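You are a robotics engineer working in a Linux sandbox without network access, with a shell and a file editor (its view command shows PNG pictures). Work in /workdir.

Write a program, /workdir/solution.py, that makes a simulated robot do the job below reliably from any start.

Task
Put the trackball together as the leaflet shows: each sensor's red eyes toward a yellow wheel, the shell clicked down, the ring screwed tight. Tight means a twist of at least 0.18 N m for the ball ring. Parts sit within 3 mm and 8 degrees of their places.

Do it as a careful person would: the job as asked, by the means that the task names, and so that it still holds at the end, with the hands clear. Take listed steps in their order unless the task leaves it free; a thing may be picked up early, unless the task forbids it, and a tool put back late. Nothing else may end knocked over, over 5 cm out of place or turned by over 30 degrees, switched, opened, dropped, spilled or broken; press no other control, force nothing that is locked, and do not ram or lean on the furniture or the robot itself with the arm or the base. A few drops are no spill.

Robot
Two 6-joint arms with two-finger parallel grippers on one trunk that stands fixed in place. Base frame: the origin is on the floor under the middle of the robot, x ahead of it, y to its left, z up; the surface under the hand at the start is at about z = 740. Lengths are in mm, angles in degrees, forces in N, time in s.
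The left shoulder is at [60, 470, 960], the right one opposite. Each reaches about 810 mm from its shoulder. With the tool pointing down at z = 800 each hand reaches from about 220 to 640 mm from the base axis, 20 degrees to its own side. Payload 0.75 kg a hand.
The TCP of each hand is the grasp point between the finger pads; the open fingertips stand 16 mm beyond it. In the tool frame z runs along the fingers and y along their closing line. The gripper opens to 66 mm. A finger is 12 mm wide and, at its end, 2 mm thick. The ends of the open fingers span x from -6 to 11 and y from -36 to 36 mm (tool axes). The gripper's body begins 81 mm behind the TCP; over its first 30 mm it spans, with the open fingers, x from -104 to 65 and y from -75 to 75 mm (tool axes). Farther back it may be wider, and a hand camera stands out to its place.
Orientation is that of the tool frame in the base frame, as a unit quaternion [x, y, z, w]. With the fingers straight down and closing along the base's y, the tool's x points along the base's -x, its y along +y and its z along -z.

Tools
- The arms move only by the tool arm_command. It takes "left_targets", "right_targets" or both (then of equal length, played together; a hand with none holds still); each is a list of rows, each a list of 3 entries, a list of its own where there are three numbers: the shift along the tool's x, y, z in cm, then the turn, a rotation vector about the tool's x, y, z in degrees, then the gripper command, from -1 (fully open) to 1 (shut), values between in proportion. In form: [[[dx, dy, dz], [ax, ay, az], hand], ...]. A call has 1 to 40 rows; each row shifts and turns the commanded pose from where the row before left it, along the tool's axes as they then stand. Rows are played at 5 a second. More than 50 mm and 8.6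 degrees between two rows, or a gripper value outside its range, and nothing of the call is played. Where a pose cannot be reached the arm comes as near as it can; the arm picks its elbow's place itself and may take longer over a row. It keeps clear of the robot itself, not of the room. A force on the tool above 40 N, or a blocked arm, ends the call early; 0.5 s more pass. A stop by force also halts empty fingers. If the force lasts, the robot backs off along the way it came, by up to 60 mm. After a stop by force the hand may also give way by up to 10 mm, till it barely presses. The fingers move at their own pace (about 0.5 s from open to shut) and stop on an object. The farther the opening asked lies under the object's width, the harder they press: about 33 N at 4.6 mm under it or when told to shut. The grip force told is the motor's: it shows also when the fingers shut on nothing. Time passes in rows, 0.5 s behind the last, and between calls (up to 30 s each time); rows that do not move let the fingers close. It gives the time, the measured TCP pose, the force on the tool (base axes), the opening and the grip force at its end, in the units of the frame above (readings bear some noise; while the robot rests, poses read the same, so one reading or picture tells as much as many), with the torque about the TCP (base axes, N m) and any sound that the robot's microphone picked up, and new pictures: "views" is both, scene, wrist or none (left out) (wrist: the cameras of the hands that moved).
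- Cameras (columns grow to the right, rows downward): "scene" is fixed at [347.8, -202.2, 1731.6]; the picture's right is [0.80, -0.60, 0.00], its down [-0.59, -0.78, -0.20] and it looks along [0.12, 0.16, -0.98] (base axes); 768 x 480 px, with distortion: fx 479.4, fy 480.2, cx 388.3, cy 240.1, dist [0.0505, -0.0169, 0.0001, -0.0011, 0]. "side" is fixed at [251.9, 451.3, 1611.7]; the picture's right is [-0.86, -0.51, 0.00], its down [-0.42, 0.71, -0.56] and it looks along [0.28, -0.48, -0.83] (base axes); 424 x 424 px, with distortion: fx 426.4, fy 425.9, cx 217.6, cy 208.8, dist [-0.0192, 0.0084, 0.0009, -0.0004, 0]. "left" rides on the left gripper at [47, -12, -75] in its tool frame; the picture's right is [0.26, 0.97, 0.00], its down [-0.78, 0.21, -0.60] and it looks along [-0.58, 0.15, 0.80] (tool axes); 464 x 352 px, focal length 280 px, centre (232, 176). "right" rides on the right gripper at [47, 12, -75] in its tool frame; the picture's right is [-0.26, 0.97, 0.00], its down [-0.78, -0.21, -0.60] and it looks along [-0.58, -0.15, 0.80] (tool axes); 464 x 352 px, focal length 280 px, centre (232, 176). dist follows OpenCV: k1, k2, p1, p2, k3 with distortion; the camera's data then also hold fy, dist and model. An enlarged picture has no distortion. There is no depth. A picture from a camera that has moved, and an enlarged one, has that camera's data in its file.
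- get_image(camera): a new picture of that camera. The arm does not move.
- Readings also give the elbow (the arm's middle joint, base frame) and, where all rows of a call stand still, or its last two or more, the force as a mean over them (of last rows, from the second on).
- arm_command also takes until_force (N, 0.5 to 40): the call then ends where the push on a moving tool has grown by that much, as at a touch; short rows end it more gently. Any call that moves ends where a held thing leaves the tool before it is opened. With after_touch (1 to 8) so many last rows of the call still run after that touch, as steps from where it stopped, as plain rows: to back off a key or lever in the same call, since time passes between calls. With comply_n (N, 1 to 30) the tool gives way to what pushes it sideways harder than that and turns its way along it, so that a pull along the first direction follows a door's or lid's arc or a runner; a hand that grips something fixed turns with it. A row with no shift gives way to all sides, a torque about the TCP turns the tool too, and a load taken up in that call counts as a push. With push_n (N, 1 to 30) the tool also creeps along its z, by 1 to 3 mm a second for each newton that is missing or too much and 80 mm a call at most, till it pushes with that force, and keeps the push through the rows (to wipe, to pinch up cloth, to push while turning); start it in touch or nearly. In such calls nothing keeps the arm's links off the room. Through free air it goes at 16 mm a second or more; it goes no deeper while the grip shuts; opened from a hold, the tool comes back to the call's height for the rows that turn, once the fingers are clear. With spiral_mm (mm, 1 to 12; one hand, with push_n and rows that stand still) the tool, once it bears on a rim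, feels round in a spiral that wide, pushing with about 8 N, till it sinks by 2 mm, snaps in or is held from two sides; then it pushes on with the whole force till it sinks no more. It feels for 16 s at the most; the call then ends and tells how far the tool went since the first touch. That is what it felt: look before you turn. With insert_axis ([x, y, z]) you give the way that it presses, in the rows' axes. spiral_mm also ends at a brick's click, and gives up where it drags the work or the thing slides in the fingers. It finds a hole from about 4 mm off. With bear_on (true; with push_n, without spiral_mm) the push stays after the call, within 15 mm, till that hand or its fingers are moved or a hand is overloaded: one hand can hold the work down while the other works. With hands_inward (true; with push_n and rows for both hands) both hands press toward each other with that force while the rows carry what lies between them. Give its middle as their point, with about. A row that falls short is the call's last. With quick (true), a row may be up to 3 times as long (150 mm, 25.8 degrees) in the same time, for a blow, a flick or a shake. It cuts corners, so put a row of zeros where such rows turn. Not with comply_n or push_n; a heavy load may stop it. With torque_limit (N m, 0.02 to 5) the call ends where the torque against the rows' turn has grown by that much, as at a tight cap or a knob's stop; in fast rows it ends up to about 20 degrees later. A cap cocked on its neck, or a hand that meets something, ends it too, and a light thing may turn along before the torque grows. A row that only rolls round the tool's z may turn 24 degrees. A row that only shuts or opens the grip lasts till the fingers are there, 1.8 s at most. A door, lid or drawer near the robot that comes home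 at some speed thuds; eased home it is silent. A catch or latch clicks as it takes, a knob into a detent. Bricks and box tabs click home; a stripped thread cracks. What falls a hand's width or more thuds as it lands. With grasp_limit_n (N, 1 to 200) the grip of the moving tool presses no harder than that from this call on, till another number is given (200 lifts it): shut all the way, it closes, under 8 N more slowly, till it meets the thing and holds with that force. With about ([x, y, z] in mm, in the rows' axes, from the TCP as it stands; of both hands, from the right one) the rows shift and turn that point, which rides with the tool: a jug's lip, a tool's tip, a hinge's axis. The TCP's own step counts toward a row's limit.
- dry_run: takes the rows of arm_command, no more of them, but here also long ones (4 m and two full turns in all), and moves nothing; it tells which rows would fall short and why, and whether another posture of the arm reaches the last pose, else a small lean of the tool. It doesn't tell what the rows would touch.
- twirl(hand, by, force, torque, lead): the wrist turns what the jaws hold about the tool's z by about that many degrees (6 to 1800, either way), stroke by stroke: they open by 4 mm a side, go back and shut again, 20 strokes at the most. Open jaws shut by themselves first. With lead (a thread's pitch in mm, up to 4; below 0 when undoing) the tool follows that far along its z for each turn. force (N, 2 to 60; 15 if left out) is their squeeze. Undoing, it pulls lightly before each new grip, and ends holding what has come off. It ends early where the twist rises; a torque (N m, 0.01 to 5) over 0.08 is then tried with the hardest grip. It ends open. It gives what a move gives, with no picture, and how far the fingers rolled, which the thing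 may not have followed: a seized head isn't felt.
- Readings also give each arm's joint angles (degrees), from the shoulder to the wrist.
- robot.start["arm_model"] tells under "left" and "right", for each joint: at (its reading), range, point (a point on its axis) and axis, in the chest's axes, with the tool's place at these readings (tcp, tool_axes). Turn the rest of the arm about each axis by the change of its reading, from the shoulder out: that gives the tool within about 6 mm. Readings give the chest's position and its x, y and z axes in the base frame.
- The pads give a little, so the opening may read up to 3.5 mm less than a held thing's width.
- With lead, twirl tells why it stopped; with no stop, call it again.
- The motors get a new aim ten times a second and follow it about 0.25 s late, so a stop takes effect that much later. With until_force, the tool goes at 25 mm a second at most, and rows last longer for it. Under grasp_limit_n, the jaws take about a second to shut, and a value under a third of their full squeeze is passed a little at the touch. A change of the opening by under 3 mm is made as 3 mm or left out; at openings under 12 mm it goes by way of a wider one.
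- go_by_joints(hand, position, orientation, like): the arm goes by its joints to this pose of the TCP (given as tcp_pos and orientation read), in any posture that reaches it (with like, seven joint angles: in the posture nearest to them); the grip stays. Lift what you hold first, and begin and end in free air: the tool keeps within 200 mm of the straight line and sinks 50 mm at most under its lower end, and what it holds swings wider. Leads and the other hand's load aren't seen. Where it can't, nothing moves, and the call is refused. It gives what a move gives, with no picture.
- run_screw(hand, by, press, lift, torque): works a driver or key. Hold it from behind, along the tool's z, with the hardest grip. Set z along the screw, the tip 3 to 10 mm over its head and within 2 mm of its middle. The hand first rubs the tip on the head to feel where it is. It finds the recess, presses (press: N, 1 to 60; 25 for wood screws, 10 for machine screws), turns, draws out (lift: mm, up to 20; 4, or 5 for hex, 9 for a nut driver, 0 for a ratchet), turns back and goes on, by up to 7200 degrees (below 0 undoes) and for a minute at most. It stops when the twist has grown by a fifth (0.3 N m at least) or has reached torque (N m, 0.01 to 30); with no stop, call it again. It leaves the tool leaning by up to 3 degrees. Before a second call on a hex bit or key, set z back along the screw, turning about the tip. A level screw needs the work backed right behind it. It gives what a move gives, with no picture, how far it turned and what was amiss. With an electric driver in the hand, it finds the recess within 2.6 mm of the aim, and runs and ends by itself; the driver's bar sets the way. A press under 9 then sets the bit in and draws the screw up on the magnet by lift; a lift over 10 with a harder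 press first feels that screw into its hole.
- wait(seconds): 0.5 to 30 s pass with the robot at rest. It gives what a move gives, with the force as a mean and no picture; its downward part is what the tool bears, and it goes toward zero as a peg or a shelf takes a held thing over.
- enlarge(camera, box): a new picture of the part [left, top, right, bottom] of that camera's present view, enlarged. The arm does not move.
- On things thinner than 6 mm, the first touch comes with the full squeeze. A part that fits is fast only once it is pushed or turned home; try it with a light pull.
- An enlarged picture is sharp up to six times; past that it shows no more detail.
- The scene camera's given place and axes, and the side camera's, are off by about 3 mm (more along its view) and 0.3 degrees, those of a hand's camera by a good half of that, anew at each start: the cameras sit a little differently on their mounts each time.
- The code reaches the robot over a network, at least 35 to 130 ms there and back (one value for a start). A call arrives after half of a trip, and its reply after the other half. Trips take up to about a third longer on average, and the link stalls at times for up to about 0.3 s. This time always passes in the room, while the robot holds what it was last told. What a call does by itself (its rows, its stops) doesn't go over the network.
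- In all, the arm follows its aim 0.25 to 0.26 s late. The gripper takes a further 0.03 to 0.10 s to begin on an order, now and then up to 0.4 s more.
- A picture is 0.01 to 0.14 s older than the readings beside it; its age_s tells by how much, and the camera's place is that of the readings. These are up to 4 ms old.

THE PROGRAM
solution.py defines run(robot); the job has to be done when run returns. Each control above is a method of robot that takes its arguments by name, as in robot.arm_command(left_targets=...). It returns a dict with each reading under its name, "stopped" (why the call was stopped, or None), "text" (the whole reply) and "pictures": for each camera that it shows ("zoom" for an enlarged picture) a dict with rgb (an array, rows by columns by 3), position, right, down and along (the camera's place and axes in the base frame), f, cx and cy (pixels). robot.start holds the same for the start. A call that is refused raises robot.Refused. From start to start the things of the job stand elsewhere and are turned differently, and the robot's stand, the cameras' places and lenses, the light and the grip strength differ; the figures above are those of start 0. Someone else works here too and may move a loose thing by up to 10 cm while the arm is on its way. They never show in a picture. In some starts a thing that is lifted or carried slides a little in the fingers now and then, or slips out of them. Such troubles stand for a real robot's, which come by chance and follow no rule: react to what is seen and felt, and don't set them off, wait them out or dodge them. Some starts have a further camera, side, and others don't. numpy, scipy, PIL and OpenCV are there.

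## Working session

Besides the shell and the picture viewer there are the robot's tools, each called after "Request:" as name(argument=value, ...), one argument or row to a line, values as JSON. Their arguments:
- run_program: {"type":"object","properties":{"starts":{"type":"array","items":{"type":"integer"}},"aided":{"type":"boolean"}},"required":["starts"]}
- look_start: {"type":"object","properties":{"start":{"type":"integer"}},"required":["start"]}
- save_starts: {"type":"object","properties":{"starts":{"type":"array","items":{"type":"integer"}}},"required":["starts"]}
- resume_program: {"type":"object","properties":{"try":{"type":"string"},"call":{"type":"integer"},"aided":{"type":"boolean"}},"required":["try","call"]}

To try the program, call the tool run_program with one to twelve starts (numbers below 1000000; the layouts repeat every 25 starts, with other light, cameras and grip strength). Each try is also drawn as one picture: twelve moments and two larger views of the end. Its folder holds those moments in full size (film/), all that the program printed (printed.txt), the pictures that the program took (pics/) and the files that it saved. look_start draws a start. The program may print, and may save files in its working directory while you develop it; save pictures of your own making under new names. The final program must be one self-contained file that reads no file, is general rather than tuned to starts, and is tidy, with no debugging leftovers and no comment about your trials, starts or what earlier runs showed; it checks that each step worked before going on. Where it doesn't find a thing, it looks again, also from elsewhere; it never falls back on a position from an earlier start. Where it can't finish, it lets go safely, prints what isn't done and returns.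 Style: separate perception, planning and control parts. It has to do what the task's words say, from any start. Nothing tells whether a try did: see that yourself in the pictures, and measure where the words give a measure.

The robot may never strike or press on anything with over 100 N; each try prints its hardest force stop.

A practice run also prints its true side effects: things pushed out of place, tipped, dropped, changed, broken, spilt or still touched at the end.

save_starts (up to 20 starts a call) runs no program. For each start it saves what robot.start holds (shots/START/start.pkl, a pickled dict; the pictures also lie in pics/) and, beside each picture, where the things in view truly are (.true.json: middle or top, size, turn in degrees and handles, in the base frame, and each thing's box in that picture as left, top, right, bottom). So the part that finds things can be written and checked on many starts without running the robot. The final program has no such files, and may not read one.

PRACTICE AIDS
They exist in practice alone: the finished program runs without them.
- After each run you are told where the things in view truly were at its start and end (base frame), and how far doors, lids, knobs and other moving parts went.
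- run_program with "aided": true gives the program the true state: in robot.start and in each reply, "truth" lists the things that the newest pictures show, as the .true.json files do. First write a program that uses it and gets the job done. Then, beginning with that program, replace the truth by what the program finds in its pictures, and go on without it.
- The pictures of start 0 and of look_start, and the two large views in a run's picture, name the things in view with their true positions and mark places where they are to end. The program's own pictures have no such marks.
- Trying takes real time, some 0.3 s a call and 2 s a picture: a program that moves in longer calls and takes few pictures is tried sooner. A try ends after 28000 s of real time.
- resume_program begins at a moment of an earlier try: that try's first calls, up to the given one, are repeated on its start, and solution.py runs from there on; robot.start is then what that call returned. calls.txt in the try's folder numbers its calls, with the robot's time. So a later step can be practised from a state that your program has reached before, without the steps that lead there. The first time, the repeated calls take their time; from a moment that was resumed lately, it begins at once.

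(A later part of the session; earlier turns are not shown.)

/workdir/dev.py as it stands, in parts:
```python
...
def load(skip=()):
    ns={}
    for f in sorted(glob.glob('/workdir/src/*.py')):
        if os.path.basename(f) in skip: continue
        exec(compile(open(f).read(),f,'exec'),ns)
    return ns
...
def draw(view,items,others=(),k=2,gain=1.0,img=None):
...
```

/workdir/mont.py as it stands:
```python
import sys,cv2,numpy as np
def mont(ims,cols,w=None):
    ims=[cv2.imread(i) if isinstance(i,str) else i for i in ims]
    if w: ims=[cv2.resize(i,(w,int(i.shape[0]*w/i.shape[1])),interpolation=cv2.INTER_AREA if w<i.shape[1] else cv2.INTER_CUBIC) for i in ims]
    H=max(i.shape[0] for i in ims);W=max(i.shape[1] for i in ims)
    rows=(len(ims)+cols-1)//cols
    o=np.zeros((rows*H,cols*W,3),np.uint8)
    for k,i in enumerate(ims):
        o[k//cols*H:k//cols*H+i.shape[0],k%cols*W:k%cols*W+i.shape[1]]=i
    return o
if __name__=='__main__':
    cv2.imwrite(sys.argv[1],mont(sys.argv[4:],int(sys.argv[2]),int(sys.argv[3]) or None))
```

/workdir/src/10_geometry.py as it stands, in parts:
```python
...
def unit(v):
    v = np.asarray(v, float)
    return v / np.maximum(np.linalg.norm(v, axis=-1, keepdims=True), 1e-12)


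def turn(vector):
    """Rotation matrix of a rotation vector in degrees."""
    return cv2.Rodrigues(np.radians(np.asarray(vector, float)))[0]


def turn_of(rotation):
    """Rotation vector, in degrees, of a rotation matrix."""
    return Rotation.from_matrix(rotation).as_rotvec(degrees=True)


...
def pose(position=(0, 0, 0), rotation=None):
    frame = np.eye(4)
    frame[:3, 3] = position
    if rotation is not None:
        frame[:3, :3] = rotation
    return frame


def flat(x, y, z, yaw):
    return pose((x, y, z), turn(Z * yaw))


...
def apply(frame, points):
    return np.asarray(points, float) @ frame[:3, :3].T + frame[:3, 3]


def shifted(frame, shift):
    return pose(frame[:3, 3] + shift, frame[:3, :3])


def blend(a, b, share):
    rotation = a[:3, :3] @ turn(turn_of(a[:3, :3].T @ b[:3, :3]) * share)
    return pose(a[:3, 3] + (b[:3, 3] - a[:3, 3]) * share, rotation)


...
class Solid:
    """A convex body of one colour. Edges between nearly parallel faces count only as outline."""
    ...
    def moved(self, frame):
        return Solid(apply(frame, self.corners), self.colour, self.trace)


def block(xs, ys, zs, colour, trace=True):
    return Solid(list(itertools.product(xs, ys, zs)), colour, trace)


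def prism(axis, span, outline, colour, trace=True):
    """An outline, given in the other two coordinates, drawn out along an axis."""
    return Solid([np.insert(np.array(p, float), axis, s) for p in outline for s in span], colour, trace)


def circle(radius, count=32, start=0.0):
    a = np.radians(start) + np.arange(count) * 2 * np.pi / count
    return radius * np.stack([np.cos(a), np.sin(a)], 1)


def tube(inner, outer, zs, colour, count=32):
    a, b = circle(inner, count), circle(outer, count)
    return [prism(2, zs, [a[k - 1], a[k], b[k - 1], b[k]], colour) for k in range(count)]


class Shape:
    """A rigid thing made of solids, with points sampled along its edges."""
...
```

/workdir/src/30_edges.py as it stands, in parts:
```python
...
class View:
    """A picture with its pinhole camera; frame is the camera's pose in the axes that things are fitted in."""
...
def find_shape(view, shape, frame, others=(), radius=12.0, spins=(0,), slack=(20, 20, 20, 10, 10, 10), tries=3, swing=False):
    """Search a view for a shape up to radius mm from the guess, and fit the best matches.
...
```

View /workdir/v/a.png

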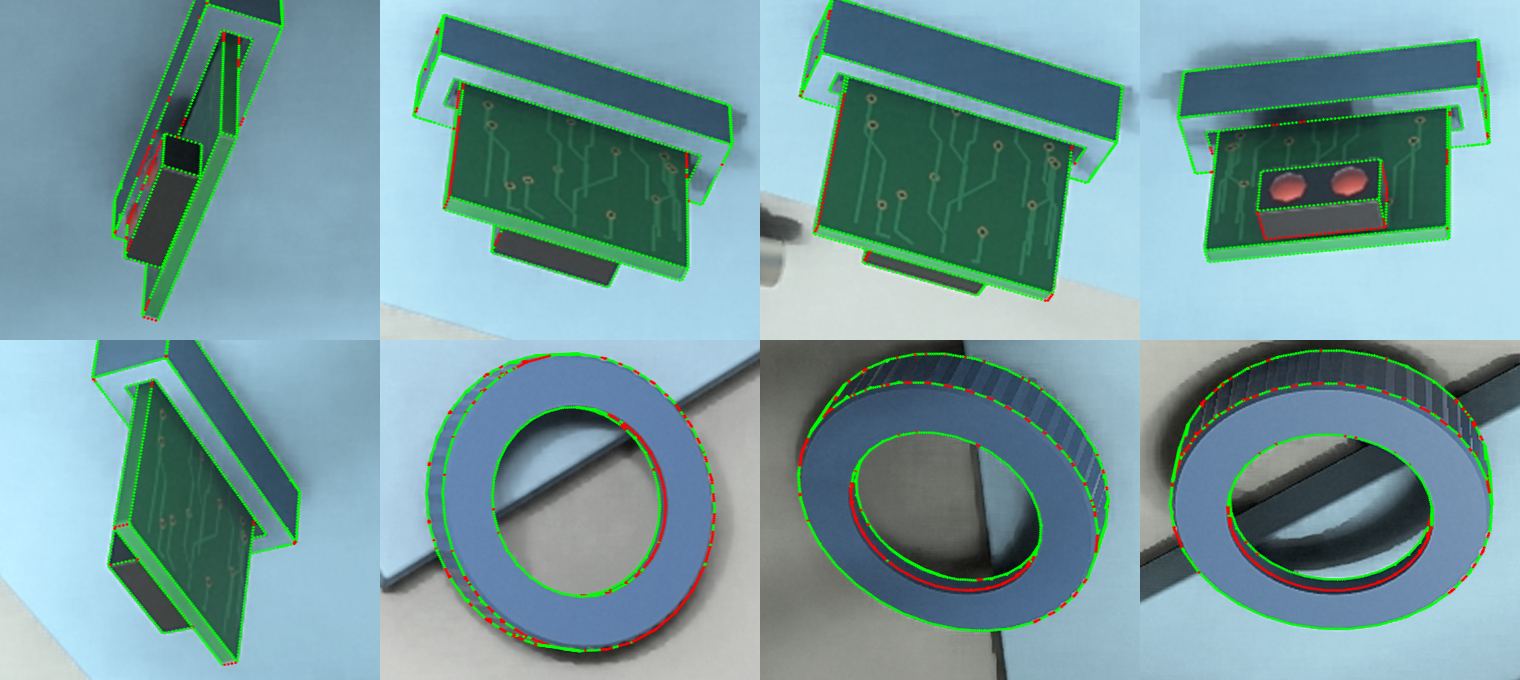

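View /workdir/v/b.png

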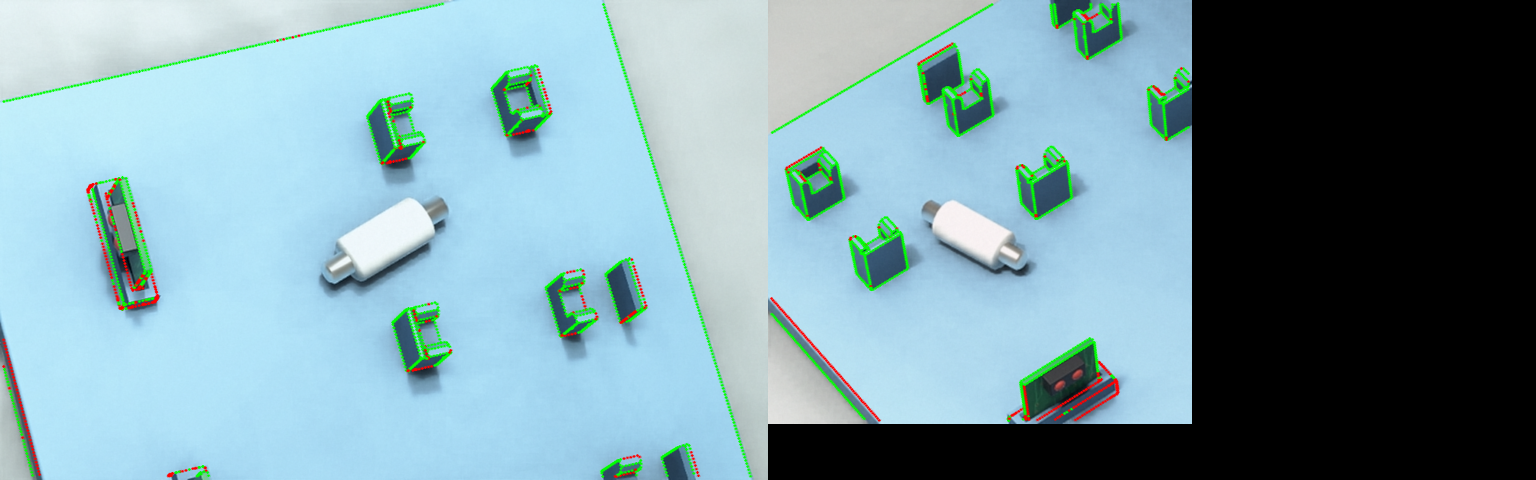

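```bash
cd /workdir && cat > src/20_shapes.py <<'E'
# ----------------------------------------------------------------------------- the shapes of the things

INK, BLACK, RUBBER, GREY, STEEL = (25, 25, 27), (32, 32, 34), (55, 56, 60), (85, 88, 94), (150, 150, 150)
WHITE, CREAM, BUTTON, YELLOW = (222, 220, 210), (225, 215, 185), (130, 130, 132), (220, 165, 40)
GREEN, RED, BLUE, SKY, SLATE = (35, 115, 60), (190, 45, 42), (45, 75, 135), (120, 170, 205), (75, 110, 145)

TABLE = 740.0
TIP = pose((2.0, 0.0, 17.5))
SIDES = (-1, 1)


def finger(side, opening):
    inner = opening / 2
    wedge = [(x, side * (inner + y), z) for x, z in ((4.83, 0.0), (-4.83, -0.6)) for y in (-0.05, 1.85)]
    wedge += [(x, side * (inner + y), -80) for x, y in ((21.0, 7.6), (-34.3, 8.2), (20.6, 37.5), (-34.3, 37.5))]
    knuckle = prism(1, (side * (inner + 7), side * (inner + 28)), circle(11.5, 12) + (13.75, -66.6), INK, False)
    return [Solid(wedge, INK), knuckle]


def fingers(opening):
    return Shape(finger(-1, opening) + finger(1, opening))


def cradles(spans, end, floor, axis, colour):
    """Two forks and two end walls for an axle along x."""
    seat, top, solids = axis - 3.1, axis + 3.5, []
    for span in spans:
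        solids.append(block(span, (-6.35, 6.35), (floor, seat), colour))
        for s in SIDES:
            prong = [(s * 3.26, seat), (s * 6.35, seat), (s * 6.35, top), (s * 4.53, top), (s * 3.26, top - 2)]
            solids.append(prism(0, span, prong, colour))
    for s in SIDES:
        wall = [(s * end, floor), (s * (end + 2.1), floor), (s * (end + 2.1), top), (s * (end + 1.16), top), (s * end, top - 2.1)]
        solids.append(prism(1, (-6.35, 6.35), wall, colour))
    return solids


def encoder_cradles(floor, axis, colour):
    return cradles([(-16.1, -10.95), (20.95, 26.55)], 26.5, floor, axis, colour)


def idler_cradles(floor, axis, colour):
    return cradles([(-18.05, -12.45), (12.45, 18.05)], 18.0, floor, axis, colour)


def slot(inner, outer, zs, bevel, colour):
    """A pocket for a board that stands across x; inner and outer are half sizes."""
    solids = []
    for s, axis in itertools.product(SIDES, (0, 1)):
        a, b, reach = s * inner[axis], s * outer[axis], outer[1 - axis]
        outline = [(a, zs[0]), (b, zs[0]), (b, zs[1]), (a + s * bevel, zs[1]), (a, zs[1] - bevel)]
        solids.append(prism(1 - axis, (-reach, reach), outline, colour))
    return solids


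def placed(solids, frame):
    return [solid.moved(frame) for solid in solids]


# Places in the base's frame: its origin is on the table, the circuit board with the switches lies toward -y.
NECK = 12.65
ENCODER_SEATS = [flat(-13.1, NECK + 21.93, 20, 0), flat(21.93, NECK - 13.1, 20, 90)]
IDLER_SEAT = flat(-15.6, NECK - 15.6, 20, -45)
SENSOR_SEATS = [seat @ pose((-32.62, 0, 0)) for seat in ENCODER_SEATS]
SHELL_SEAT = pose((0, 0, 8))
BALL_SEAT = pose((0, NECK, 32))
RING_SEAT = pose((0, NECK, 35))


def base_solids():
    solids = [block((-54.65, 54.65), (-67.05, 67.05), (2, 7.95), GREY)]
    for s in SIDES:
        solids.append(block((s * 49.78, s * 51.67), (-64.1, 64.1), (7.95, 12.3), GREY))
        solids.append(block((-51.67, 51.67), (s * 62.2, s * 64.1), (7.95, 12.3), GREY))
        solids.append(block((s * 18.5, s * 31.45), (-53.35, -47.5), (9.6, 15.85), BLACK))
        solids.append(block((s * 23.4, s * 26.55), (-51.5, -49.35), (15.85, 17.2), RED))
    solids += [block((-42, 42), (-58.4, -42.45), (7.95, 9.6), GREEN), block((-9, 9), (-53.6, -47.25), (9.6, 12.6), BLACK)]
    for seat in ENCODER_SEATS:
        solids += placed(encoder_cradles(-12.05, 0, WHITE), seat)
    for seat in SENSOR_SEATS:
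        solids += placed(slot((0.85, 12.15), (3.82, 15.12), (-12.05, -4.07), 1.11, BLACK), seat)
    return solids + placed(idler_cradles(-12.05, 0, WHITE), IDLER_SEAT)


def shell_solids():
    buttons = [block((s * 5.2, s * 44.85), (-60.15, -38.45), (27.1, 30.2), BUTTON) for s in SIDES]
    neck = placed(tube(20.0, 22.7, (27.1, 31.9), CREAM), pose((0, NECK, 0)))
    return [block((-55, 55), (-67.5, 67.5), (0, 27.1), CREAM)] + buttons + neck


def holder_solids(half_width):
    return [block((-half_width, half_width), (-85, 85), (0, 10), SKY), block((-half_width, half_width), (81, 85), (10, 28), SKY)]


SENSOR_STANDS = [pose((50.5, 31.8, 22)), pose((50.5, -42.5, 22))]


def roller_holder_solids():
    solids = holder_solids(85) + placed(idler_cradles(10, 23, SLATE), pose((-38.6, -54.6, 0)))
    for y in (44.7, -2.4):
        solids += placed(encoder_cradles(10, 23, SLATE), pose((-38.6, y, 0)))
    for stand in SENSOR_STANDS:
        solids += placed(slot((1.7, 13.2), (4.1, 15.6), (-12, -4.9), 0.05, SLATE), stand)
    return solids


def rod(span, radius, colour):
    return prism(0, span, circle(radius, 40), colour)


BASE = Shape(base_solids(), 0.7)
ENCODER = Shape([rod((-26, 26), 3, STEEL), rod((-9.45, 18.95), 6.03, RUBBER), rod((-22.85, -20.3), 10, YELLOW)], 0.4)
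IDLER = Shape([rod((-17.5, 17.5), 3, STEEL), rod((-11.2, 11.2), 6.03, WHITE)], 0.4)
SENSOR = Shape([block((-0.8, 0.8), (-12, 12), (-12, 12), GREEN), block((0.8, 4.75), (-6, 6), (5.65, 11.3), BLACK)], 0.4)
SHELL = Shape(shell_solids(), 0.8)
RING = Shape(tube(23, 26.8, (0, 9.5), BLUE) + tube(17.1, 23, (6.2, 9.5), BLUE), 0.5)
ROLLER_HOLDER = Shape(roller_holder_solids(), 1.0)
SHELL_HOLDER = Shape(holder_solids(110), 1.5)
E
cat > src/40_chain.py <<'E'
# ----------------------------------------------------------------------------- planning: the arm's kinematics

JOINTS = [0, 1, 3, 4, 5, 6]


class Chain:
    """Forward and inverse kinematics of one arm, with joint angles in degrees."""

    def __init__(self, model, chest):
        self.rest = np.array(model["at"], float)[JOINTS]
        self.limits = np.array(model["range"], float)[JOINTS]
        self.points = apply(chest, np.array(model["point"], float)[JOINTS])
        self.axes = unit(np.array(model["axis"], float)[JOINTS]) @ chest[:3, :3].T
        self.tool = chest @ pose(model["tcp"], Rotation.from_matrix(np.array(model["tool_axes"]).T).as_matrix())

    def links(self, joints):
        """The tool's pose, and each joint's point and axis."""
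        rotation, shift, points, axes = np.eye(3), np.zeros(3), [], []
        for point, axis, change in zip(self.points, self.axes, joints - self.rest):
            points.append(rotation @ point + shift)
            axes.append(rotation @ axis)
            rotation = rotation @ turn(axis * change)
            shift = points[-1] - rotation @ point
        return pose(shift, rotation) @ self.tool, np.array(points), np.array(axes)

    def forward(self, joints):
        return self.links(joints)[0]

    def jacobian(self, joints):
        """The tool's pose, and its shift (mm) and turn (degrees) per degree of each joint."""
        tool, points, axes = self.links(joints)
        return tool, np.r_[np.radians(np.cross(axes, tool[:3, 3] - points)).T, axes.T]

    def inverse(self, target, joints):
        """Joint angles near the given ones that reach the target, or None."""
        joints = np.array(joints, float)
        for _ in range(25):
            tool, jacobian = self.jacobian(joints)
            error = np.r_[target[:3, 3] - tool[:3, 3], turn_of(target[:3, :3] @ tool[:3, :3].T)]
            if np.abs(error).max() < 0.002:
                return joints
            step = np.linalg.solve(jacobian.T @ jacobian + 1e-5 * np.eye(6), jacobian.T @ error)
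            joints += step / max(1.0, np.abs(step).max() / 25)
        return None
E
cat > exp_ctl.py <<'E'
from dev import *
class A:
    D=np.array([.4,.85,.6,.4,.25,.4]); 
    def __init__(s,robot,h):
        s.r=robot; s.h=h; st=robot.start; s.last=st
        s.ch=Chain(st['arm_model'][h],pose(st['chest position'],np.array(st['chest axes']).T))
        s.cmd=s.read(); s.g=-1; s.log=[]; s.sag=np.array([0,-.45,.3,0,-.35,0]); s.dir=np.zeros(6)
    def read(s): return pose(s.last[s.h+'_tcp_pos'],Rotation.from_quat(s.last[s.h+'_orientation']).as_matrix())
    def q(s): return s.ch.inverse(s.read(),np.array(s.last[s.h+'_joint angles'])[JOINTS])
    def play(s,poses,tag='',**k):
        rows=[]
        for N in poses:
            D=inv(s.cmd)@N; s.cmd=N; rows.append([(D[:3,3]/10).tolist(),turn_of(D[:3,:3]).tolist(),s.g])
        s.last=s.r.arm_command(**{s.h+'_targets':rows},**k)
        if s.last['stopped']: print(tag,s.last['stopped'])
        s.note(tag)
    def note(s,tag,pic=None):
        q=s.q(); s.log.append(dict(tag=tag,hand=s.h,cmd=s.cmd.copy(),q=q,qc=s.ch.inverse(s.cmd,q),reply={k:v for k,v in s.last.items() if k not in('pictures','text')},pic=pic))
    def go(s,T,tag='',still=1):
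        d,a=gap(s.cmd,T); n=int(max(1,np.ceil(d/25),np.ceil(a/6))); A=s.cmd
        s.play([blend(A,T,(k+1)/n) for k in range(n)]+[T]*still,tag)
    def joint(s,qc,n=2,still=1,tag=''):
        q0=s.ch.inverse(s.cmd,s.q()); s.play([s.ch.forward(q0+(qc-q0)*min(1,(k+1)/n)) for k in range(n+still)],tag)
    def shot(s,box=None,tag='',cam=None):
        cam=cam or s.h
        p=s.r.get_image(camera=cam)['pictures'][cam] if box is None else s.r.enlarge(camera=cam,box=[int(round(b)) for b in box])['pictures']['zoom']
        s.note(tag,p); return p
def run(robot):
    print({k:v for k,v in robot.start['arm_model']['left'].items()})
    r=A(robot,'right'); r.go(pose([330,-420,950],DOWN))
    a=A(robot,'left'); a.go(pose([395,30,810],DOWN),still=3)
    qc=a.ch.inverse(a.cmd,a.q()); box=[232-140,150-106,232+140,150+106]
    # slow saw-tooth of all joints at once
    cur=np.zeros(6)
    for tgt in list(np.arange(.25,2.01,.25))+list(np.arange(1.75,-2.01,-.25))+list(np.arange(-1.75,1.01,.25)):
        a.joint(qc+tgt*np.array([1,-.8,.8,1,1,1]),1,1,'saw')
        if abs(tgt*4)%2<.1: a.shot(box,'sawpic')
    for t in(1,3,10): a.last=robot.wait(seconds=t); a.note('wait')
    pickle.dump(a.log,open('log.pkl','wb'))
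E
cat > solution.py <<'E'
import sys; sys.path.insert(0,'/workdir')
from exp_ctl import run
E
python3 -c "
import time;t=time.time()
from dev import *
print(time.time()-t, len(BASE.points))
s=pickle.load(open('shots/0/start.pkl','rb'));print(s['arm_model']['left'].keys(), s['chest axes'])"
```

```text
0.48865723609924316 9816
dict_keys(['at', 'range', 'point', 'axis', 'slides', 'tcp', 'tool_axes']) [[1.0, 0.0004, 0.0], [-0.0004, 1.0, 0.0], [0.0, 0.0, 1.0]]
```

Request:
run_program(
  starts=[20],
)

```text
start 20: the program ran to its end; ended at 58 s after 59 calls; force stops 0; side effects: none; picture: runs/009_start20/film.png
truly, at the start (base frame, mm): trackball base middle [439.0, 23.0, 752.0], turned -171.0 degrees; encoder roller middle [469.0, 116.0, 748.0], turned -2.0 degrees; sensor board middle [577.0, 166.0, 762.0], turned -93.0 degrees; encoder roller middle [552.0, 396.0, 748.0], turned -52.0 degrees; sensor board middle [503.0, 170.0, 762.0], turned -93.0 degrees; idler roller middle [520.0, 234.0, 756.0], turned -75.0 degrees; tracker ball middle [544.0, -283.0, 773.0], turned -102.0 degrees; trackball shell middle [497.0, -147.0, 766.0], turned -15.0 degrees; ball ring middle [454.0, -308.0, 753.0], turned 167.0 degrees; shell holder middle [524.0, -205.0, 754.0], turned -102.0 degrees; roller holder middle [548.0, 220.0, 754.0], turned -93.0 degrees
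truly, at the end (base frame, mm): trackball base middle [439.0, 23.0, 752.0], turned -171.0 degrees; encoder roller middle [469.0, 116.0, 748.0], turned -2.0 degrees; sensor board middle [577.0, 166.0, 762.0], turned -93.0 degrees; encoder roller middle [552.0, 396.0, 748.0], turned -52.0 degrees; sensor board middle [503.0, 170.0, 762.0], turned -93.0 degrees; idler roller middle [520.0, 234.0, 756.0], turned -75.0 degrees; tracker ball middle [544.0, -283.0, 773.0], turned -102.0 degrees; trackball shell middle [497.0, -147.0, 766.0], turned -15.0 degrees; ball ring middle [454.0, -308.0, 753.0], turned 167.0 degrees; roller holder middle [548.0, 220.0, 754.0], turned -93.0 degrees; shell holder middle [524.0, -205.0, 754.0], turned -102.0 degrees; trackball leaflet middle [799.0, -92.0, 873.0], turned -96.0 degrees
{'at': [53.35, 23.88, 0.0, 68.03, 0.13, 89.34, 53.12], 'range': [[-175.0, 175.0], [-104.0, 70.0], [0.0, 0.0], [2.0, 178.0], [-175.0, 175.0], [-105.0, 126.0], [-175.0, 175.0]], 'point': [[60.0, 470.0, -48.0], [60.0, 470.0, 0.0], [60.0, 470.0, 0.0], [165.0, 328.9, 250.2], [284.3, 168.5, 243.5], [344.0, 88.3, 240.2], [342.5, 90.0, 135.5]], 'axis': [[0.0, 0.0, -1.0], [0.8023, 0.597, 0.0], [0.0, 0.0, 0.0], [0.8023, 0.597, 0.0], [-0.5966, 0.8018, 0.0333], [0.8022, 0.597, -0.0022], [0.0147, -0.0161, 0.9998]], 'slides': [False, False, False, False, False, False, False], 'tcp': [341.1, 91.6, 40.5], 'tool_axes': [[-0.9999, 0.0031, 0.014], [0.0033, 0.9999, 0.0161], [-0.0139, 0.0161, -0.9998]]}
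```

```bash
cd /workdir && cat > an1.py <<'E'
from dev import *
L=pickle.load(open('runs/009_start20/log.pkl','rb'))
def tool(l,h=None): h=h or l['hand']; r=l['reply']; return pose(r[h+'_tcp_pos'],Rotation.from_quat(r[h+'_orientation']).as_matrix())
M=pose((46.65,-12.39,-75.95),Rotation.from_matrix(np.array([(0.257,0.9664,0.0005),(-0.7755,0.2065,-0.5967),(-0.5767,0.1529,0.8025)]).T).as_matrix())
B=flat(439,23,740,-171); FG=fingers(66); q0=L[0]['qc']; ims=[]
s=pickle.load(open('shots/20/start.pkl','rb')); ch=Chain(s['arm_model']['left'],pose(s['chest position'],np.array(s['chest axes']).T))
for l in L:
    if l['tag'] in('saw','wait'): print(l['tag'],'%5.2f'%(l['qc']-q0)[0],'lead',l['qc']-l['q'],np.array(l['reply']['left_ft_force']))
for l in L:
    if l['pic']:
        T=tool(l); v=View(l['pic'],T@M); r=find_shape(v,BASE,B,[(FG,T@TIP)],radius=15,swing=True,spins=(-2,0,2))
        Tt=B@inv(r.frame)@T
        print('%5.2f'%(l['qc']-q0)[0],round(r.score,2),'dp',Tt[:3,3]-T[:3,3],'dR',turn_of(Tt[:3,:3]@T[:3,:3].T),'dq',ch.inverse(Tt,l['q'])-l['q'])
        ims.append(draw(v,[(BASE,r.frame)],[(FG,T@TIP)],k=1,gain=1.3))
cv2.imwrite('v/a.png',mont(ims[::6],3))
E
python3 an1.py
```

```text
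saw  0.25 lead [-0.11 -0.5   0.8   0.13 -0.28 -0.07] [ 1.6 -2.1 -0.8]
saw  0.50 lead [ 0.14 -0.67  0.63 -0.01 -0.54  0.07] [ 0.5 -0.3 -0.8]
saw  0.75 lead [ 0.36 -0.9   0.75 -0.12 -0.29  0.17] [ 2.8 -3.6 -1.3]
saw  1.00 lead [ 0.23 -1.17  0.69  0.14 -0.12  0.15] [ 7.5 -9.2 -3. ]
saw  1.25 lead [ 0.36 -1.28  0.57  0.14 -0.09  0.25] [ 5.9 -6.4 -3.2]
saw  1.50 lead [ 0.35 -1.46  0.71  0.16 -0.09  0.19] [ 6.6 -7.8 -4.6]
saw  1.75 lead [ 0.41 -1.56  0.75  0.11  0.02  0.34] [ 6.6 -8.6 -3.1]
saw  2.00 lead [ 0.3  -1.35  0.59  0.15  0.1   0.3 ] [  8.4 -10.1  -2.7]
saw  1.75 lead [ 0.01 -1.17  0.46  0.04 -0.39 -0.04] [ 2.7 -3.5 -2.1]
saw  1.50 lead [-0.21 -0.99  0.35 -0.05 -0.33 -0.18] [ 0.4 -1.  -2.5]
saw  1.25 lead [-0.31 -0.79  0.47 -0.24 -0.57 -0.42] [-4.1  4.4 -0.3]
saw  1.00 lead [-0.47 -0.54  0.57  0.19 -0.71 -0.69] [-2.7  1.2  0.4]
saw  0.75 lead [-0.32 -0.36  0.5  -0.15 -0.16 -0.5 ] [ 0.8 -2.8  0.3]
saw  0.50 lead [-0.34 -0.09  0.23  0.11 -0.49 -0.44] [-5.8  8.3  0.6]
saw  0.25 lead [-0.38 -0.01  0.56 -0.14 -0.57 -0.38] [-1.4  0.7  0.7]
saw -0.00 lead [-0.54  0.04  0.42  0.14 -0.65 -0.7 ] [-7.6  8.7  1.4]
saw -0.25 lead [-0.32  0.28  0.12 -0.18 -0.16 -0.46] [-2.   1.   1.2]
saw -0.50 lead [-0.37  0.38  0.01 -0.07 -0.28 -0.62] [-4.7  5.5  1.7]
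saw -0.75 lead [-0.29 -0.1   0.63 -0.25 -0.76 -0.57] [-8.8  9.4  1.2]
saw -1.00 lead [-0.35 -0.07  0.54 -0.2  -0.59 -0.15] [-3.6  2.8  0.8]
saw -1.25 lead [-0.3  -0.1   0.66 -0.15 -0.55 -0.08] [ 0.3 -0.5  1. ]
saw -1.50 lead [-0.09 -0.08  0.58 -0.23 -0.74 -0.04] [-6.5  8.   0.9]
saw -1.75 lead [-0.32  0.04  0.5  -0.18 -0.66 -0.15] [-5.6  7.9  1.7]
saw -2.00 lead [-0.4  -0.03  0.57 -0.08 -0.78 -0.23] [-6.2  7.6  2.3]
saw -1.75 lead [-0.11 -0.28  0.81  0.02 -0.34 -0.  ] [ 3.1 -4.1  1.1]
saw -1.50 lead [ 0.15 -0.47  0.46  0.05 -0.02  0.09] [ 2.9 -3.4 -0.3]
saw -1.25 lead [ 0.36 -0.73  0.75  0.17 -0.19  0.23] [ 3.7 -3.4 -0.3]
saw -1.00 lead [ 0.24 -0.95  1.05  0.27 -0.59  0.17] [ 1.1 -0.4  0.4]
saw -0.75 lead [ 0.37 -1.08  0.97 -0.03 -0.39  0.25] [ 4.7 -5.7 -1.8]
saw -0.50 lead [ 0.19 -1.23  0.53 -0.03 -0.18  0.03] [ 4.2 -5.3 -2.4]
saw -0.25 lead [ 0.35 -1.36  0.62  0.1  -0.12  0.12] [  8.4 -10.1  -3.3]
saw  0.00 lead [ 0.35 -1.46  0.7   0.15 -0.    0.07] [ 7.7 -8.6 -4.4]
saw  0.25 lead [ 0.34 -1.56  0.93  0.09 -0.24  0.16] [  9.3 -10.9  -4.1]
saw  0.50 lead [ 0.28 -1.54  0.92  0.21 -0.23  0.14] [ 7.1 -9.3 -3.4]
saw  0.75 lead [ 0.32 -1.6   0.93  0.21 -0.39  0.15] [ 6.3 -7.9 -3.4]
saw  1.00 lead [ 0.34 -1.7   1.14  0.14 -0.62  0.26] [ 6.4 -7.1 -2.6]
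wait  1.00 lead [ 0.32 -1.66  1.14  0.14 -0.65  0.24] [ 6.2 -7.5 -2.9]
wait  1.00 lead [ 0.32 -1.58  1.13  0.08 -0.62  0.38] [ 5.6 -6.8 -2.2]
wait  1.00 lead [ 0.22 -1.29  0.89  0.1  -0.53  0.27] [ 4.4 -4.4 -1.6]
 0.50 0.77 dp [1.13 4.81 0.1 ] dR [1.43 0.54 1.84] dq [-0.26  0.48 -0.92 -0.4   1.9   1.72]
 1.00 0.76 dp [0.87 4.71 0.7 ] dR [1.4  0.65 1.95] dq [-0.28  0.42 -0.93 -0.27  1.99  1.79]
 1.50 0.8 dp [1.07 4.77 0.41] dR [1.43 0.77 1.84] dq [-0.34  0.53 -1.07 -0.17  2.11  1.61]
 2.00 0.79 dp [1.13 4.71 0.52] dR [1.55 0.72 1.82] dq [-0.31  0.58 -1.16 -0.25  2.21  1.67]
 1.50 0.78 dp [1.04 4.95 0.63] dR [1.47 0.75 1.88] dq [-0.34  0.48 -0.99 -0.18  2.11  1.66]
 1.00 0.76 dp [0.92 4.55 0.28] dR [1.42 0.68 1.85] dq [-0.28  0.52 -1.03 -0.23  2.04  1.67]
 0.50 0.79 dp [0.83 4.45 0.47] dR [1.46 0.68 1.88] dq [-0.25  0.56 -1.14 -0.3   2.15  1.74]
-0.00 0.76 dp [1.09 4.84 0.18] dR [1.32 0.66 1.81] dq [-0.31  0.45 -0.9  -0.25  1.9   1.58]
-0.50 0.78 dp [ 0.8   4.64 -0.06] dR [1.38 0.51 1.85] dq [-0.2   0.44 -0.84 -0.45  1.82  1.77]
-1.00 0.76 dp [0.76 4.74 0.05] dR [1.39 0.54 1.9 ] dq [-0.2   0.45 -0.89 -0.45  1.89  1.8 ]
-1.50 0.76 dp [1.   4.73 0.07] dR [1.44 0.45 1.78] dq [-0.18  0.5  -0.99 -0.58  1.94  1.73]
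-2.00 0.78 dp [0.8  4.72 0.06] dR [1.42 0.59 1.96] dq [-0.2   0.56 -1.11 -0.47  2.1   1.83]
-1.50 0.77 dp [0.62 4.58 0.15] dR [1.39 0.57 2.  ] dq [-0.18  0.5  -1.02 -0.46  2.02  1.9 ]
-1.00 0.76 dp [0.51 4.61 0.09] dR [1.26 0.55 1.89] dq [-0.21  0.38 -0.75 -0.36  1.74  1.75]
-0.50 0.78 dp [0.6  4.6  0.25] dR [1.46 0.63 1.86] dq [-0.21  0.53 -1.06 -0.38  2.09  1.76]
 0.00 0.77 dp [0.6  4.74 0.03] dR [1.5  0.67 1.79] dq [-0.23  0.55 -1.06 -0.36  2.1   1.68]
 0.50 0.77 dp [0.69 4.7  0.35] dR [1.34 0.59 1.85] dq [-0.25  0.38 -0.78 -0.3   1.81  1.7 ]
 1.00 0.78 dp [0.9  4.73 0.19] dR [1.45 0.59 1.82] dq [-0.26  0.48 -0.92 -0.33  1.94  1.69]
```

View /workdir/v/a.png

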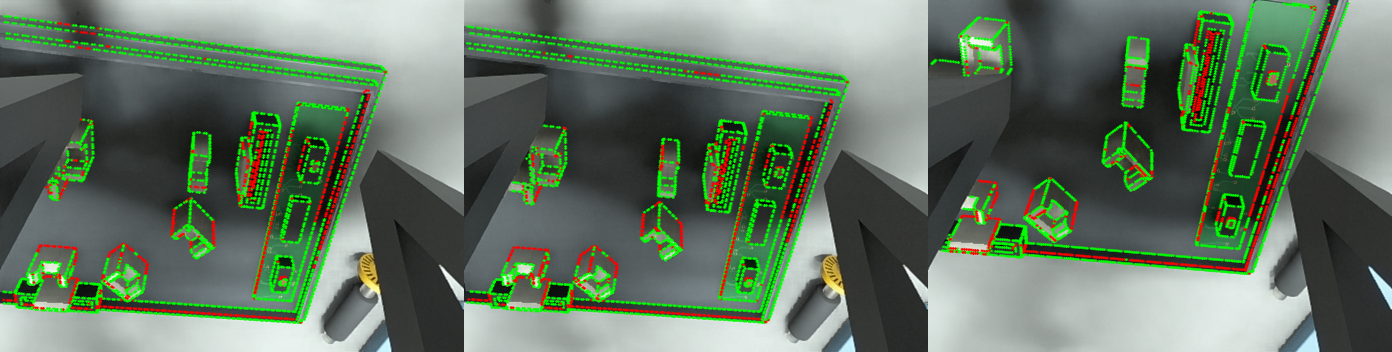

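```bash
cd /workdir && cat > an2.py <<'E'
from dev import *
L=pickle.load(open('runs/009_start20/log.pkl','rb'))
s=pickle.load(open('shots/20/start.pkl','rb')); ch=Chain(s['arm_model']['left'],pose(s['chest position'],np.array(s['chest axes']).T))
K=np.array([43,265,227,10.4,37,10.4])*np.pi/180; q0=L[0]['qc']
for l in L:
    if l['tag'] in('saw','wait'):
        r=l['reply']; qj=np.array(r['left_joint angles'])[JOINTS]; T,Jm=ch.jacobian(l['q']); Jr=Jm.copy(); Jr[:3]*=180/np.pi/1000
        tau=Jr.T@np.r_[r['left_ft_force'],r['left_wrist_torque']]
        qc_est=qj-tau/K
        print('%5.2f'%(l['qc']-q0)[0],'qj-q',(qj-l['q'])[[1,2,4]],'qj',(qj-q0)[[0,1,2,4]],'-tau/K',(-tau/K)[[0,1,2,4]],'est-qc',(qc_est-l['qc'])[[0,1,2,4]],'pos',r['left_tcp_pos']-ch.forward(qj)[:3,3])
E
python3 an2.py
```

```text
 0.25 qj-q [-0.02  0.02  0.03] qj [ 0.38  0.28 -0.58  0.57] -tau/K [0.04 0.   0.16 0.92] est-qc [ 0.17  0.49 -0.63  1.23] pos [ 0.37  0.05 -0.05]
 0.50 qj-q [ 0.02 -0.05  0.03] qj [ 0.38  0.28 -0.28  1.07] -tau/K [ 0.08 -0.08 -0.02  0.12] est-qc [-0.04  0.6  -0.71  0.69] pos [-0.06  0.12 -0.1 ]
 0.75 qj-q [-0.02 -0.03  0.03] qj [ 0.38  0.28 -0.18  1.07] -tau/K [0.01 0.02 0.28 1.62] est-qc [-0.36  0.91 -0.5   1.93] pos [-0.19  0.01 -0.32]
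 1.00 qj-q [-0.08  0.11 -0.05] qj [0.78 0.28 0.22 1.07] -tau/K [0.36 0.02 0.65 3.52] est-qc [0.14 1.1  0.07 3.59] pos [ 0.13 -0.08 -0.28]
 1.25 qj-q [ 0.    0.09 -0.07] qj [0.88 0.28 0.52 1.27] -tau/K [ 0.62 -0.06  0.46  2.9 ] est-qc [ 0.25  1.22 -0.02  2.92] pos [ 0.15 -0.14  0.43]
 1.50 qj-q [-0.07  0.03 -0.03] qj [1.08 0.18 0.52 1.57] -tau/K [ 0.51 -0.19  0.47  3.31] est-qc [ 0.09  1.2  -0.22  3.37] pos [-0.61 -0.25 -0.57]
 1.75 qj-q [ 0.02 -0.14  0.14] qj [1.38 0.18 0.52 1.87] -tau/K [0.17 0.01 0.62 3.5 ] est-qc [-0.2   1.6  -0.26  3.61] pos [-0.04  0.16 -0.43]
 2.00 qj-q [ 0.03 -0.1   0.17] qj [ 1.68 -0.22  0.92  2.07] -tau/K [0.68 0.13 0.83 4.22] est-qc [0.36 1.52 0.14 4.29] pos [-0.27 -0.39 -0.16]
 1.75 qj-q [ 0.01 -0.02  0.03] qj [ 1.68 -0.22  0.92  2.17] -tau/K [ 0.1  -0.12  0.17  1.26] est-qc [ 0.03  1.06 -0.32  1.67] pos [-0.36 -0.27  0.02]
 1.50 qj-q [-0.    0.07  0.04] qj [ 1.68 -0.22  0.92  1.87] -tau/K [-0.14 -0.29 -0.13  0.13] est-qc [ 0.04  0.69 -0.41  0.49] pos [-0.19 -0.72  0.3 ]
 1.25 qj-q [-0.1   0.08 -0.06] qj [ 1.58 -0.32  0.62  1.77] -tau/K [-0.42 -0.21 -0.45 -1.71] est-qc [-0.09  0.47 -0.83 -1.19] pos [ 0.07  0.1  -0.58]
 1.00 qj-q [-0.05 -0.01 -0.05] qj [ 1.48 -0.32  0.22  1.67] -tau/K [-1.03 -0.06 -0.19 -0.98] est-qc [-0.55  0.42 -0.78 -0.31] pos [-0.04  0.43 -0.56]
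 0.75 qj-q [-0.07  0.02 -0.05] qj [ 1.08 -0.32  0.12  0.87] -tau/K [-0.61  0.1   0.2   0.69] est-qc [-0.28  0.39 -0.28  0.8 ] pos [-0.2   0.16 -0.6 ]
 0.50 qj-q [-0.   -0.16  0.18] qj [ 0.88 -0.32  0.02  1.17] -tau/K [ 0.26 -0.24 -0.7  -3.04] est-qc [ 0.64 -0.15 -1.08 -2.37] pos [ 0.13  0.31 -0.79]
 0.25 qj-q [-0.03 -0.02  0.05] qj [ 0.68 -0.22 -0.38  0.87] -tau/K [-0.34  0.02 -0.08 -0.57] est-qc [ 0.09  0.   -0.66  0.04] pos [ 0.29  0.26 -0.39]
-0.00 qj-q [-0.07  0.04 -0.08] qj [ 0.48 -0.12 -0.38  0.57] -tau/K [-0.55 -0.19 -0.75 -3.52] est-qc [-0.07 -0.31 -1.13 -2.96] pos [-0.39  0.04 -0.52]
-0.25 qj-q [ 0.06 -0.07  0.16] qj [ 0.08 -0.02 -0.38  0.07] -tau/K [-0.61  0.05 -0.1  -0.84] est-qc [-0.28 -0.17 -0.28 -0.53] pos [ 0.32 -0.2   0.25]
-0.50 qj-q [-0.04  0.02 -0.02] qj [-0.12 -0.02 -0.38 -0.23] -tau/K [-0.14 -0.04 -0.43 -2.31] est-qc [ 0.24 -0.45 -0.41 -2.04] pos [-0.    0.06 -0.27]
-0.75 qj-q [-0.12  0.14 -0.05] qj [-0.52  0.58 -1.08 -0.03] -tau/K [-0.7  -0.26 -0.84 -3.83] est-qc [-0.47 -0.27 -1.32 -3.12] pos [-0.19 -0.47 -0.44]
-1.00 qj-q [ 0.02 -0.14  0.18] qj [-0.72  0.88 -1.48 -0.23] -tau/K [-0.76 -0.08 -0.3  -1.56] est-qc [-0.48  0.01 -0.98 -0.79] pos [-0.66 -0.44 -0.54]
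-1.25 qj-q [-0.11  0.08  0.07] qj [-0.92  0.98 -1.58 -0.63] -tau/K [0.06 0.12 0.09 0.  ] est-qc [ 0.39  0.1  -0.5   0.62] pos [ 0.32 -0.16 -0.71]
-1.50 qj-q [ 0.   -0.1   0.02] qj [-1.42  1.28 -1.88 -0.73] -tau/K [ 0.1  -0.22 -0.69 -3.11] est-qc [ 0.17 -0.14 -1.37 -2.34] pos [-0.33  0.31 -0.5 ]
-1.75 qj-q [-0.07  0.01 -0.04] qj [-1.42  1.28 -1.88 -1.13] -tau/K [ 0.65 -0.12 -0.6  -3.03] est-qc [ 0.98 -0.24 -1.08 -2.42] pos [-0.06  0.3  -0.66]
-2.00 qj-q [ 0.06 -0.11  0.08] qj [-1.62  1.68 -2.28 -1.13] -tau/K [ 0.17 -0.06 -0.57 -3.07] est-qc [ 0.55  0.03 -1.25 -2.21] pos [-0.32 -0.11  0.01]
-1.75 qj-q [ 0.   -0.07  0.17] qj [-1.62  1.68 -2.28 -1.23] -tau/K [-0.31  0.29  0.44  1.48] est-qc [-0.18  0.57 -0.44  2.  ] pos [ 0.38 -0.03 -0.28]
-1.50 qj-q [ 0.02 -0.02  0.05] qj [-1.62  1.68 -1.68 -1.43] -tau/K [0.01 0.13 0.32 1.46] est-qc [-0.11  0.61 -0.16  1.52] pos [ 0.04 -0.08  0.05]
-1.25 qj-q [-0.04  0.06  0.02] qj [-1.62  1.68 -1.68 -1.03] -tau/K [0.39 0.15 0.37 1.68] est-qc [ 0.02  0.84 -0.31  1.9 ] pos [ 0.27 -0.16 -0.1 ]
-1.00 qj-q [-0.06  0.17 -0.12] qj [-1.22  1.68 -1.68 -0.53] -tau/K [0.24 0.1  0.12 0.42] est-qc [ 0.02  0.98 -0.76  0.89] pos [ 0.34 -0.05  0.23]
-0.75 qj-q [-0.   -0.01  0.02] qj [-1.12  1.68 -1.58 -0.33] -tau/K [-0.02  0.06  0.45  2.47] est-qc [-0.39  1.15 -0.53  2.88] pos [ 0.21  0.12 -0.04]
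-0.50 qj-q [ 0.05 -0.05  0.09] qj [-0.72  1.68 -0.98 -0.23] -tau/K [-0.08 -0.03  0.37  2.28] est-qc [-0.3   1.26 -0.21  2.54] pos [-0.08 -0.29  0.23]
-0.25 qj-q [ 0.03 -0.07 -0.01] qj [-0.62  1.58 -0.88 -0.13] -tau/K [0.16 0.04 0.74 3.94] est-qc [-0.21  1.43  0.06  4.06] pos [-0.3   0.15 -0.05]
 0.00 qj-q [ 0.03 -0.08  0.16] qj [-0.42  1.48 -0.78  0.17] -tau/K [ 0.44 -0.1   0.59  3.74] est-qc [ 0.02  1.38 -0.2   3.91] pos [-0.36 -0.58 -0.14]
 0.25 qj-q [ 0.03 -0.06  0.07] qj [-0.12  1.38 -0.78  0.57] -tau/K [0.49 0.01 0.8  4.49] est-qc [ 0.12  1.6  -0.19  4.81] pos [-0.47 -0.4  -0.02]
 0.50 qj-q [-0.05  0.13 -0.06] qj [ 0.18  1.08 -0.38  0.67] -tau/K [-0.09  0.01  0.66  3.75] est-qc [-0.41  1.5  -0.12  3.91] pos [-0.17 -0.53  0.13]
 0.75 qj-q [-0.01  0.04  0.03] qj [ 0.38  0.98 -0.28  1.17] -tau/K [ 0.13 -0.03  0.56  3.35] est-qc [-0.24  1.55 -0.33  3.77] pos [-0.15 -0.47  0.1 ]
 1.00 qj-q [-0.01  0.06 -0.05] qj [ 0.68  0.88 -0.28  1.57] -tau/K [0.55 0.04 0.57 3.15] est-qc [ 0.23  1.73 -0.52  3.72] pos [-0.04 -0.16  0.18]
 1.00 qj-q [-0.08  0.05 -0.08] qj [ 0.68  0.78 -0.28  1.57] -tau/K [0.27 0.01 0.56 3.2 ] est-qc [-0.05  1.59 -0.53  3.77] pos [-0.4  -0.04 -0.47]
 1.00 qj-q [0.   0.04 0.04] qj [ 0.68  0.78 -0.28  1.67] -tau/K [0.21 0.04 0.52 2.8 ] est-qc [-0.11  1.63 -0.57  3.46] pos [ 0.07 -0.41  0.21]
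 1.00 qj-q [-0.   -0.09  0.14] qj [ 0.78  0.48 -0.18  1.67] -tau/K [0.62 0.02 0.36 1.97] est-qc [ 0.4   1.31 -0.62  2.63] pos [-0.13 -0.12 -0.47]
```

```bash
cd /workdir && python3 - <<'E'
s=open('exp_ctl.py').read()
s=s[:s.index('def run(robot)')]+'''def run(robot):
    r=A(robot,'right'); r.go(pose([330,-420,950],DOWN))
    a=A(robot,'left'); a.go(pose([360,60,810],DOWN),still=3)
    qc=a.ch.inverse(a.cmd,a.q())
    for k in range(5): a.joint(qc,1,3,'same')
    for t in list(np.arange(1,13))+list(np.arange(11,-13,-1)):
        a.joint(qc+np.array([0,0,.04*t,0,0,0]),1,3,'elbow')
    T=a.cmd.copy()
    for t in list(np.arange(1,13))+list(np.arange(11,-1,-1)):
        a.play([shifted(T,Z*.3*t)]*4,'z')
    pickle.dump(a.log,open('log.pkl','wb'))
'''
open('exp_ctl.py','w').write(s)
E
cat > an2.py <<'E'
from dev import *
L=pickle.load(open(sys.argv[1]+'/log.pkl','rb'))
q0=L[0]['qc']; p0=np.array(L[0]['reply']['left_tcp_pos'])
for l in L[1:]:
    r=l['reply']; qj=np.array(r['left_joint angles'])[JOINTS]; F=np.array(r['left_mean force'])
    print(l['tag'],(l['qc']-q0)[[1,2,4]],'q',(l['q']-q0)[[1,2,4]].round(1),'Fr %.1f Fz %.1f'%(F[:2]@unit([300,-410]),F[2]),'p',r['left_tcp_pos']-p0)
E
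```

```text
(no output)
```

Request:
run_program(
  starts=[20],
)

```text
start 20: the program ran to its end; ended at 95 s after 67 calls; force stops 0; side effects: none; picture: runs/010_start20/film.png
truly, at the start (base frame, mm): trackball base middle [439.0, 23.0, 752.0], turned -171.0 degrees; encoder roller middle [469.0, 116.0, 748.0], turned -2.0 degrees; sensor board middle [577.0, 166.0, 762.0], turned -93.0 degrees; encoder roller middle [552.0, 396.0, 748.0], turned -52.0 degrees; sensor board middle [503.0, 170.0, 762.0], turned -93.0 degrees; idler roller middle [520.0, 234.0, 756.0], turned -75.0 degrees; tracker ball middle [544.0, -283.0, 773.0], turned -102.0 degrees; trackball shell middle [497.0, -147.0, 766.0], turned -15.0 degrees; ball ring middle [454.0, -308.0, 753.0], turned 167.0 degrees; shell holder middle [524.0, -205.0, 754.0], turned -102.0 degrees; roller holder middle [548.0, 220.0, 754.0], turned -93.0 degrees
truly, at the end (base frame, mm): trackball base middle [439.0, 23.0, 752.0], turned -171.0 degrees; encoder roller middle [469.0, 116.0, 748.0], turned -2.0 degrees; sensor board middle [577.0, 166.0, 762.0], turned -93.0 degrees; encoder roller middle [552.0, 396.0, 748.0], turned -52.0 degrees; sensor board middle [503.0, 170.0, 762.0], turned -93.0 degrees; idler roller middle [520.0, 234.0, 756.0], turned -75.0 degrees; tracker ball middle [544.0, -283.0, 773.0], turned -102.0 degrees; trackball shell middle [497.0, -147.0, 766.0], turned -15.0 degrees; ball ring middle [454.0, -308.0, 753.0], turned 167.0 degrees; roller holder middle [548.0, 220.0, 754.0], turned -93.0 degrees; shell holder middle [524.0, -205.0, 754.0], turned -102.0 degrees
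```

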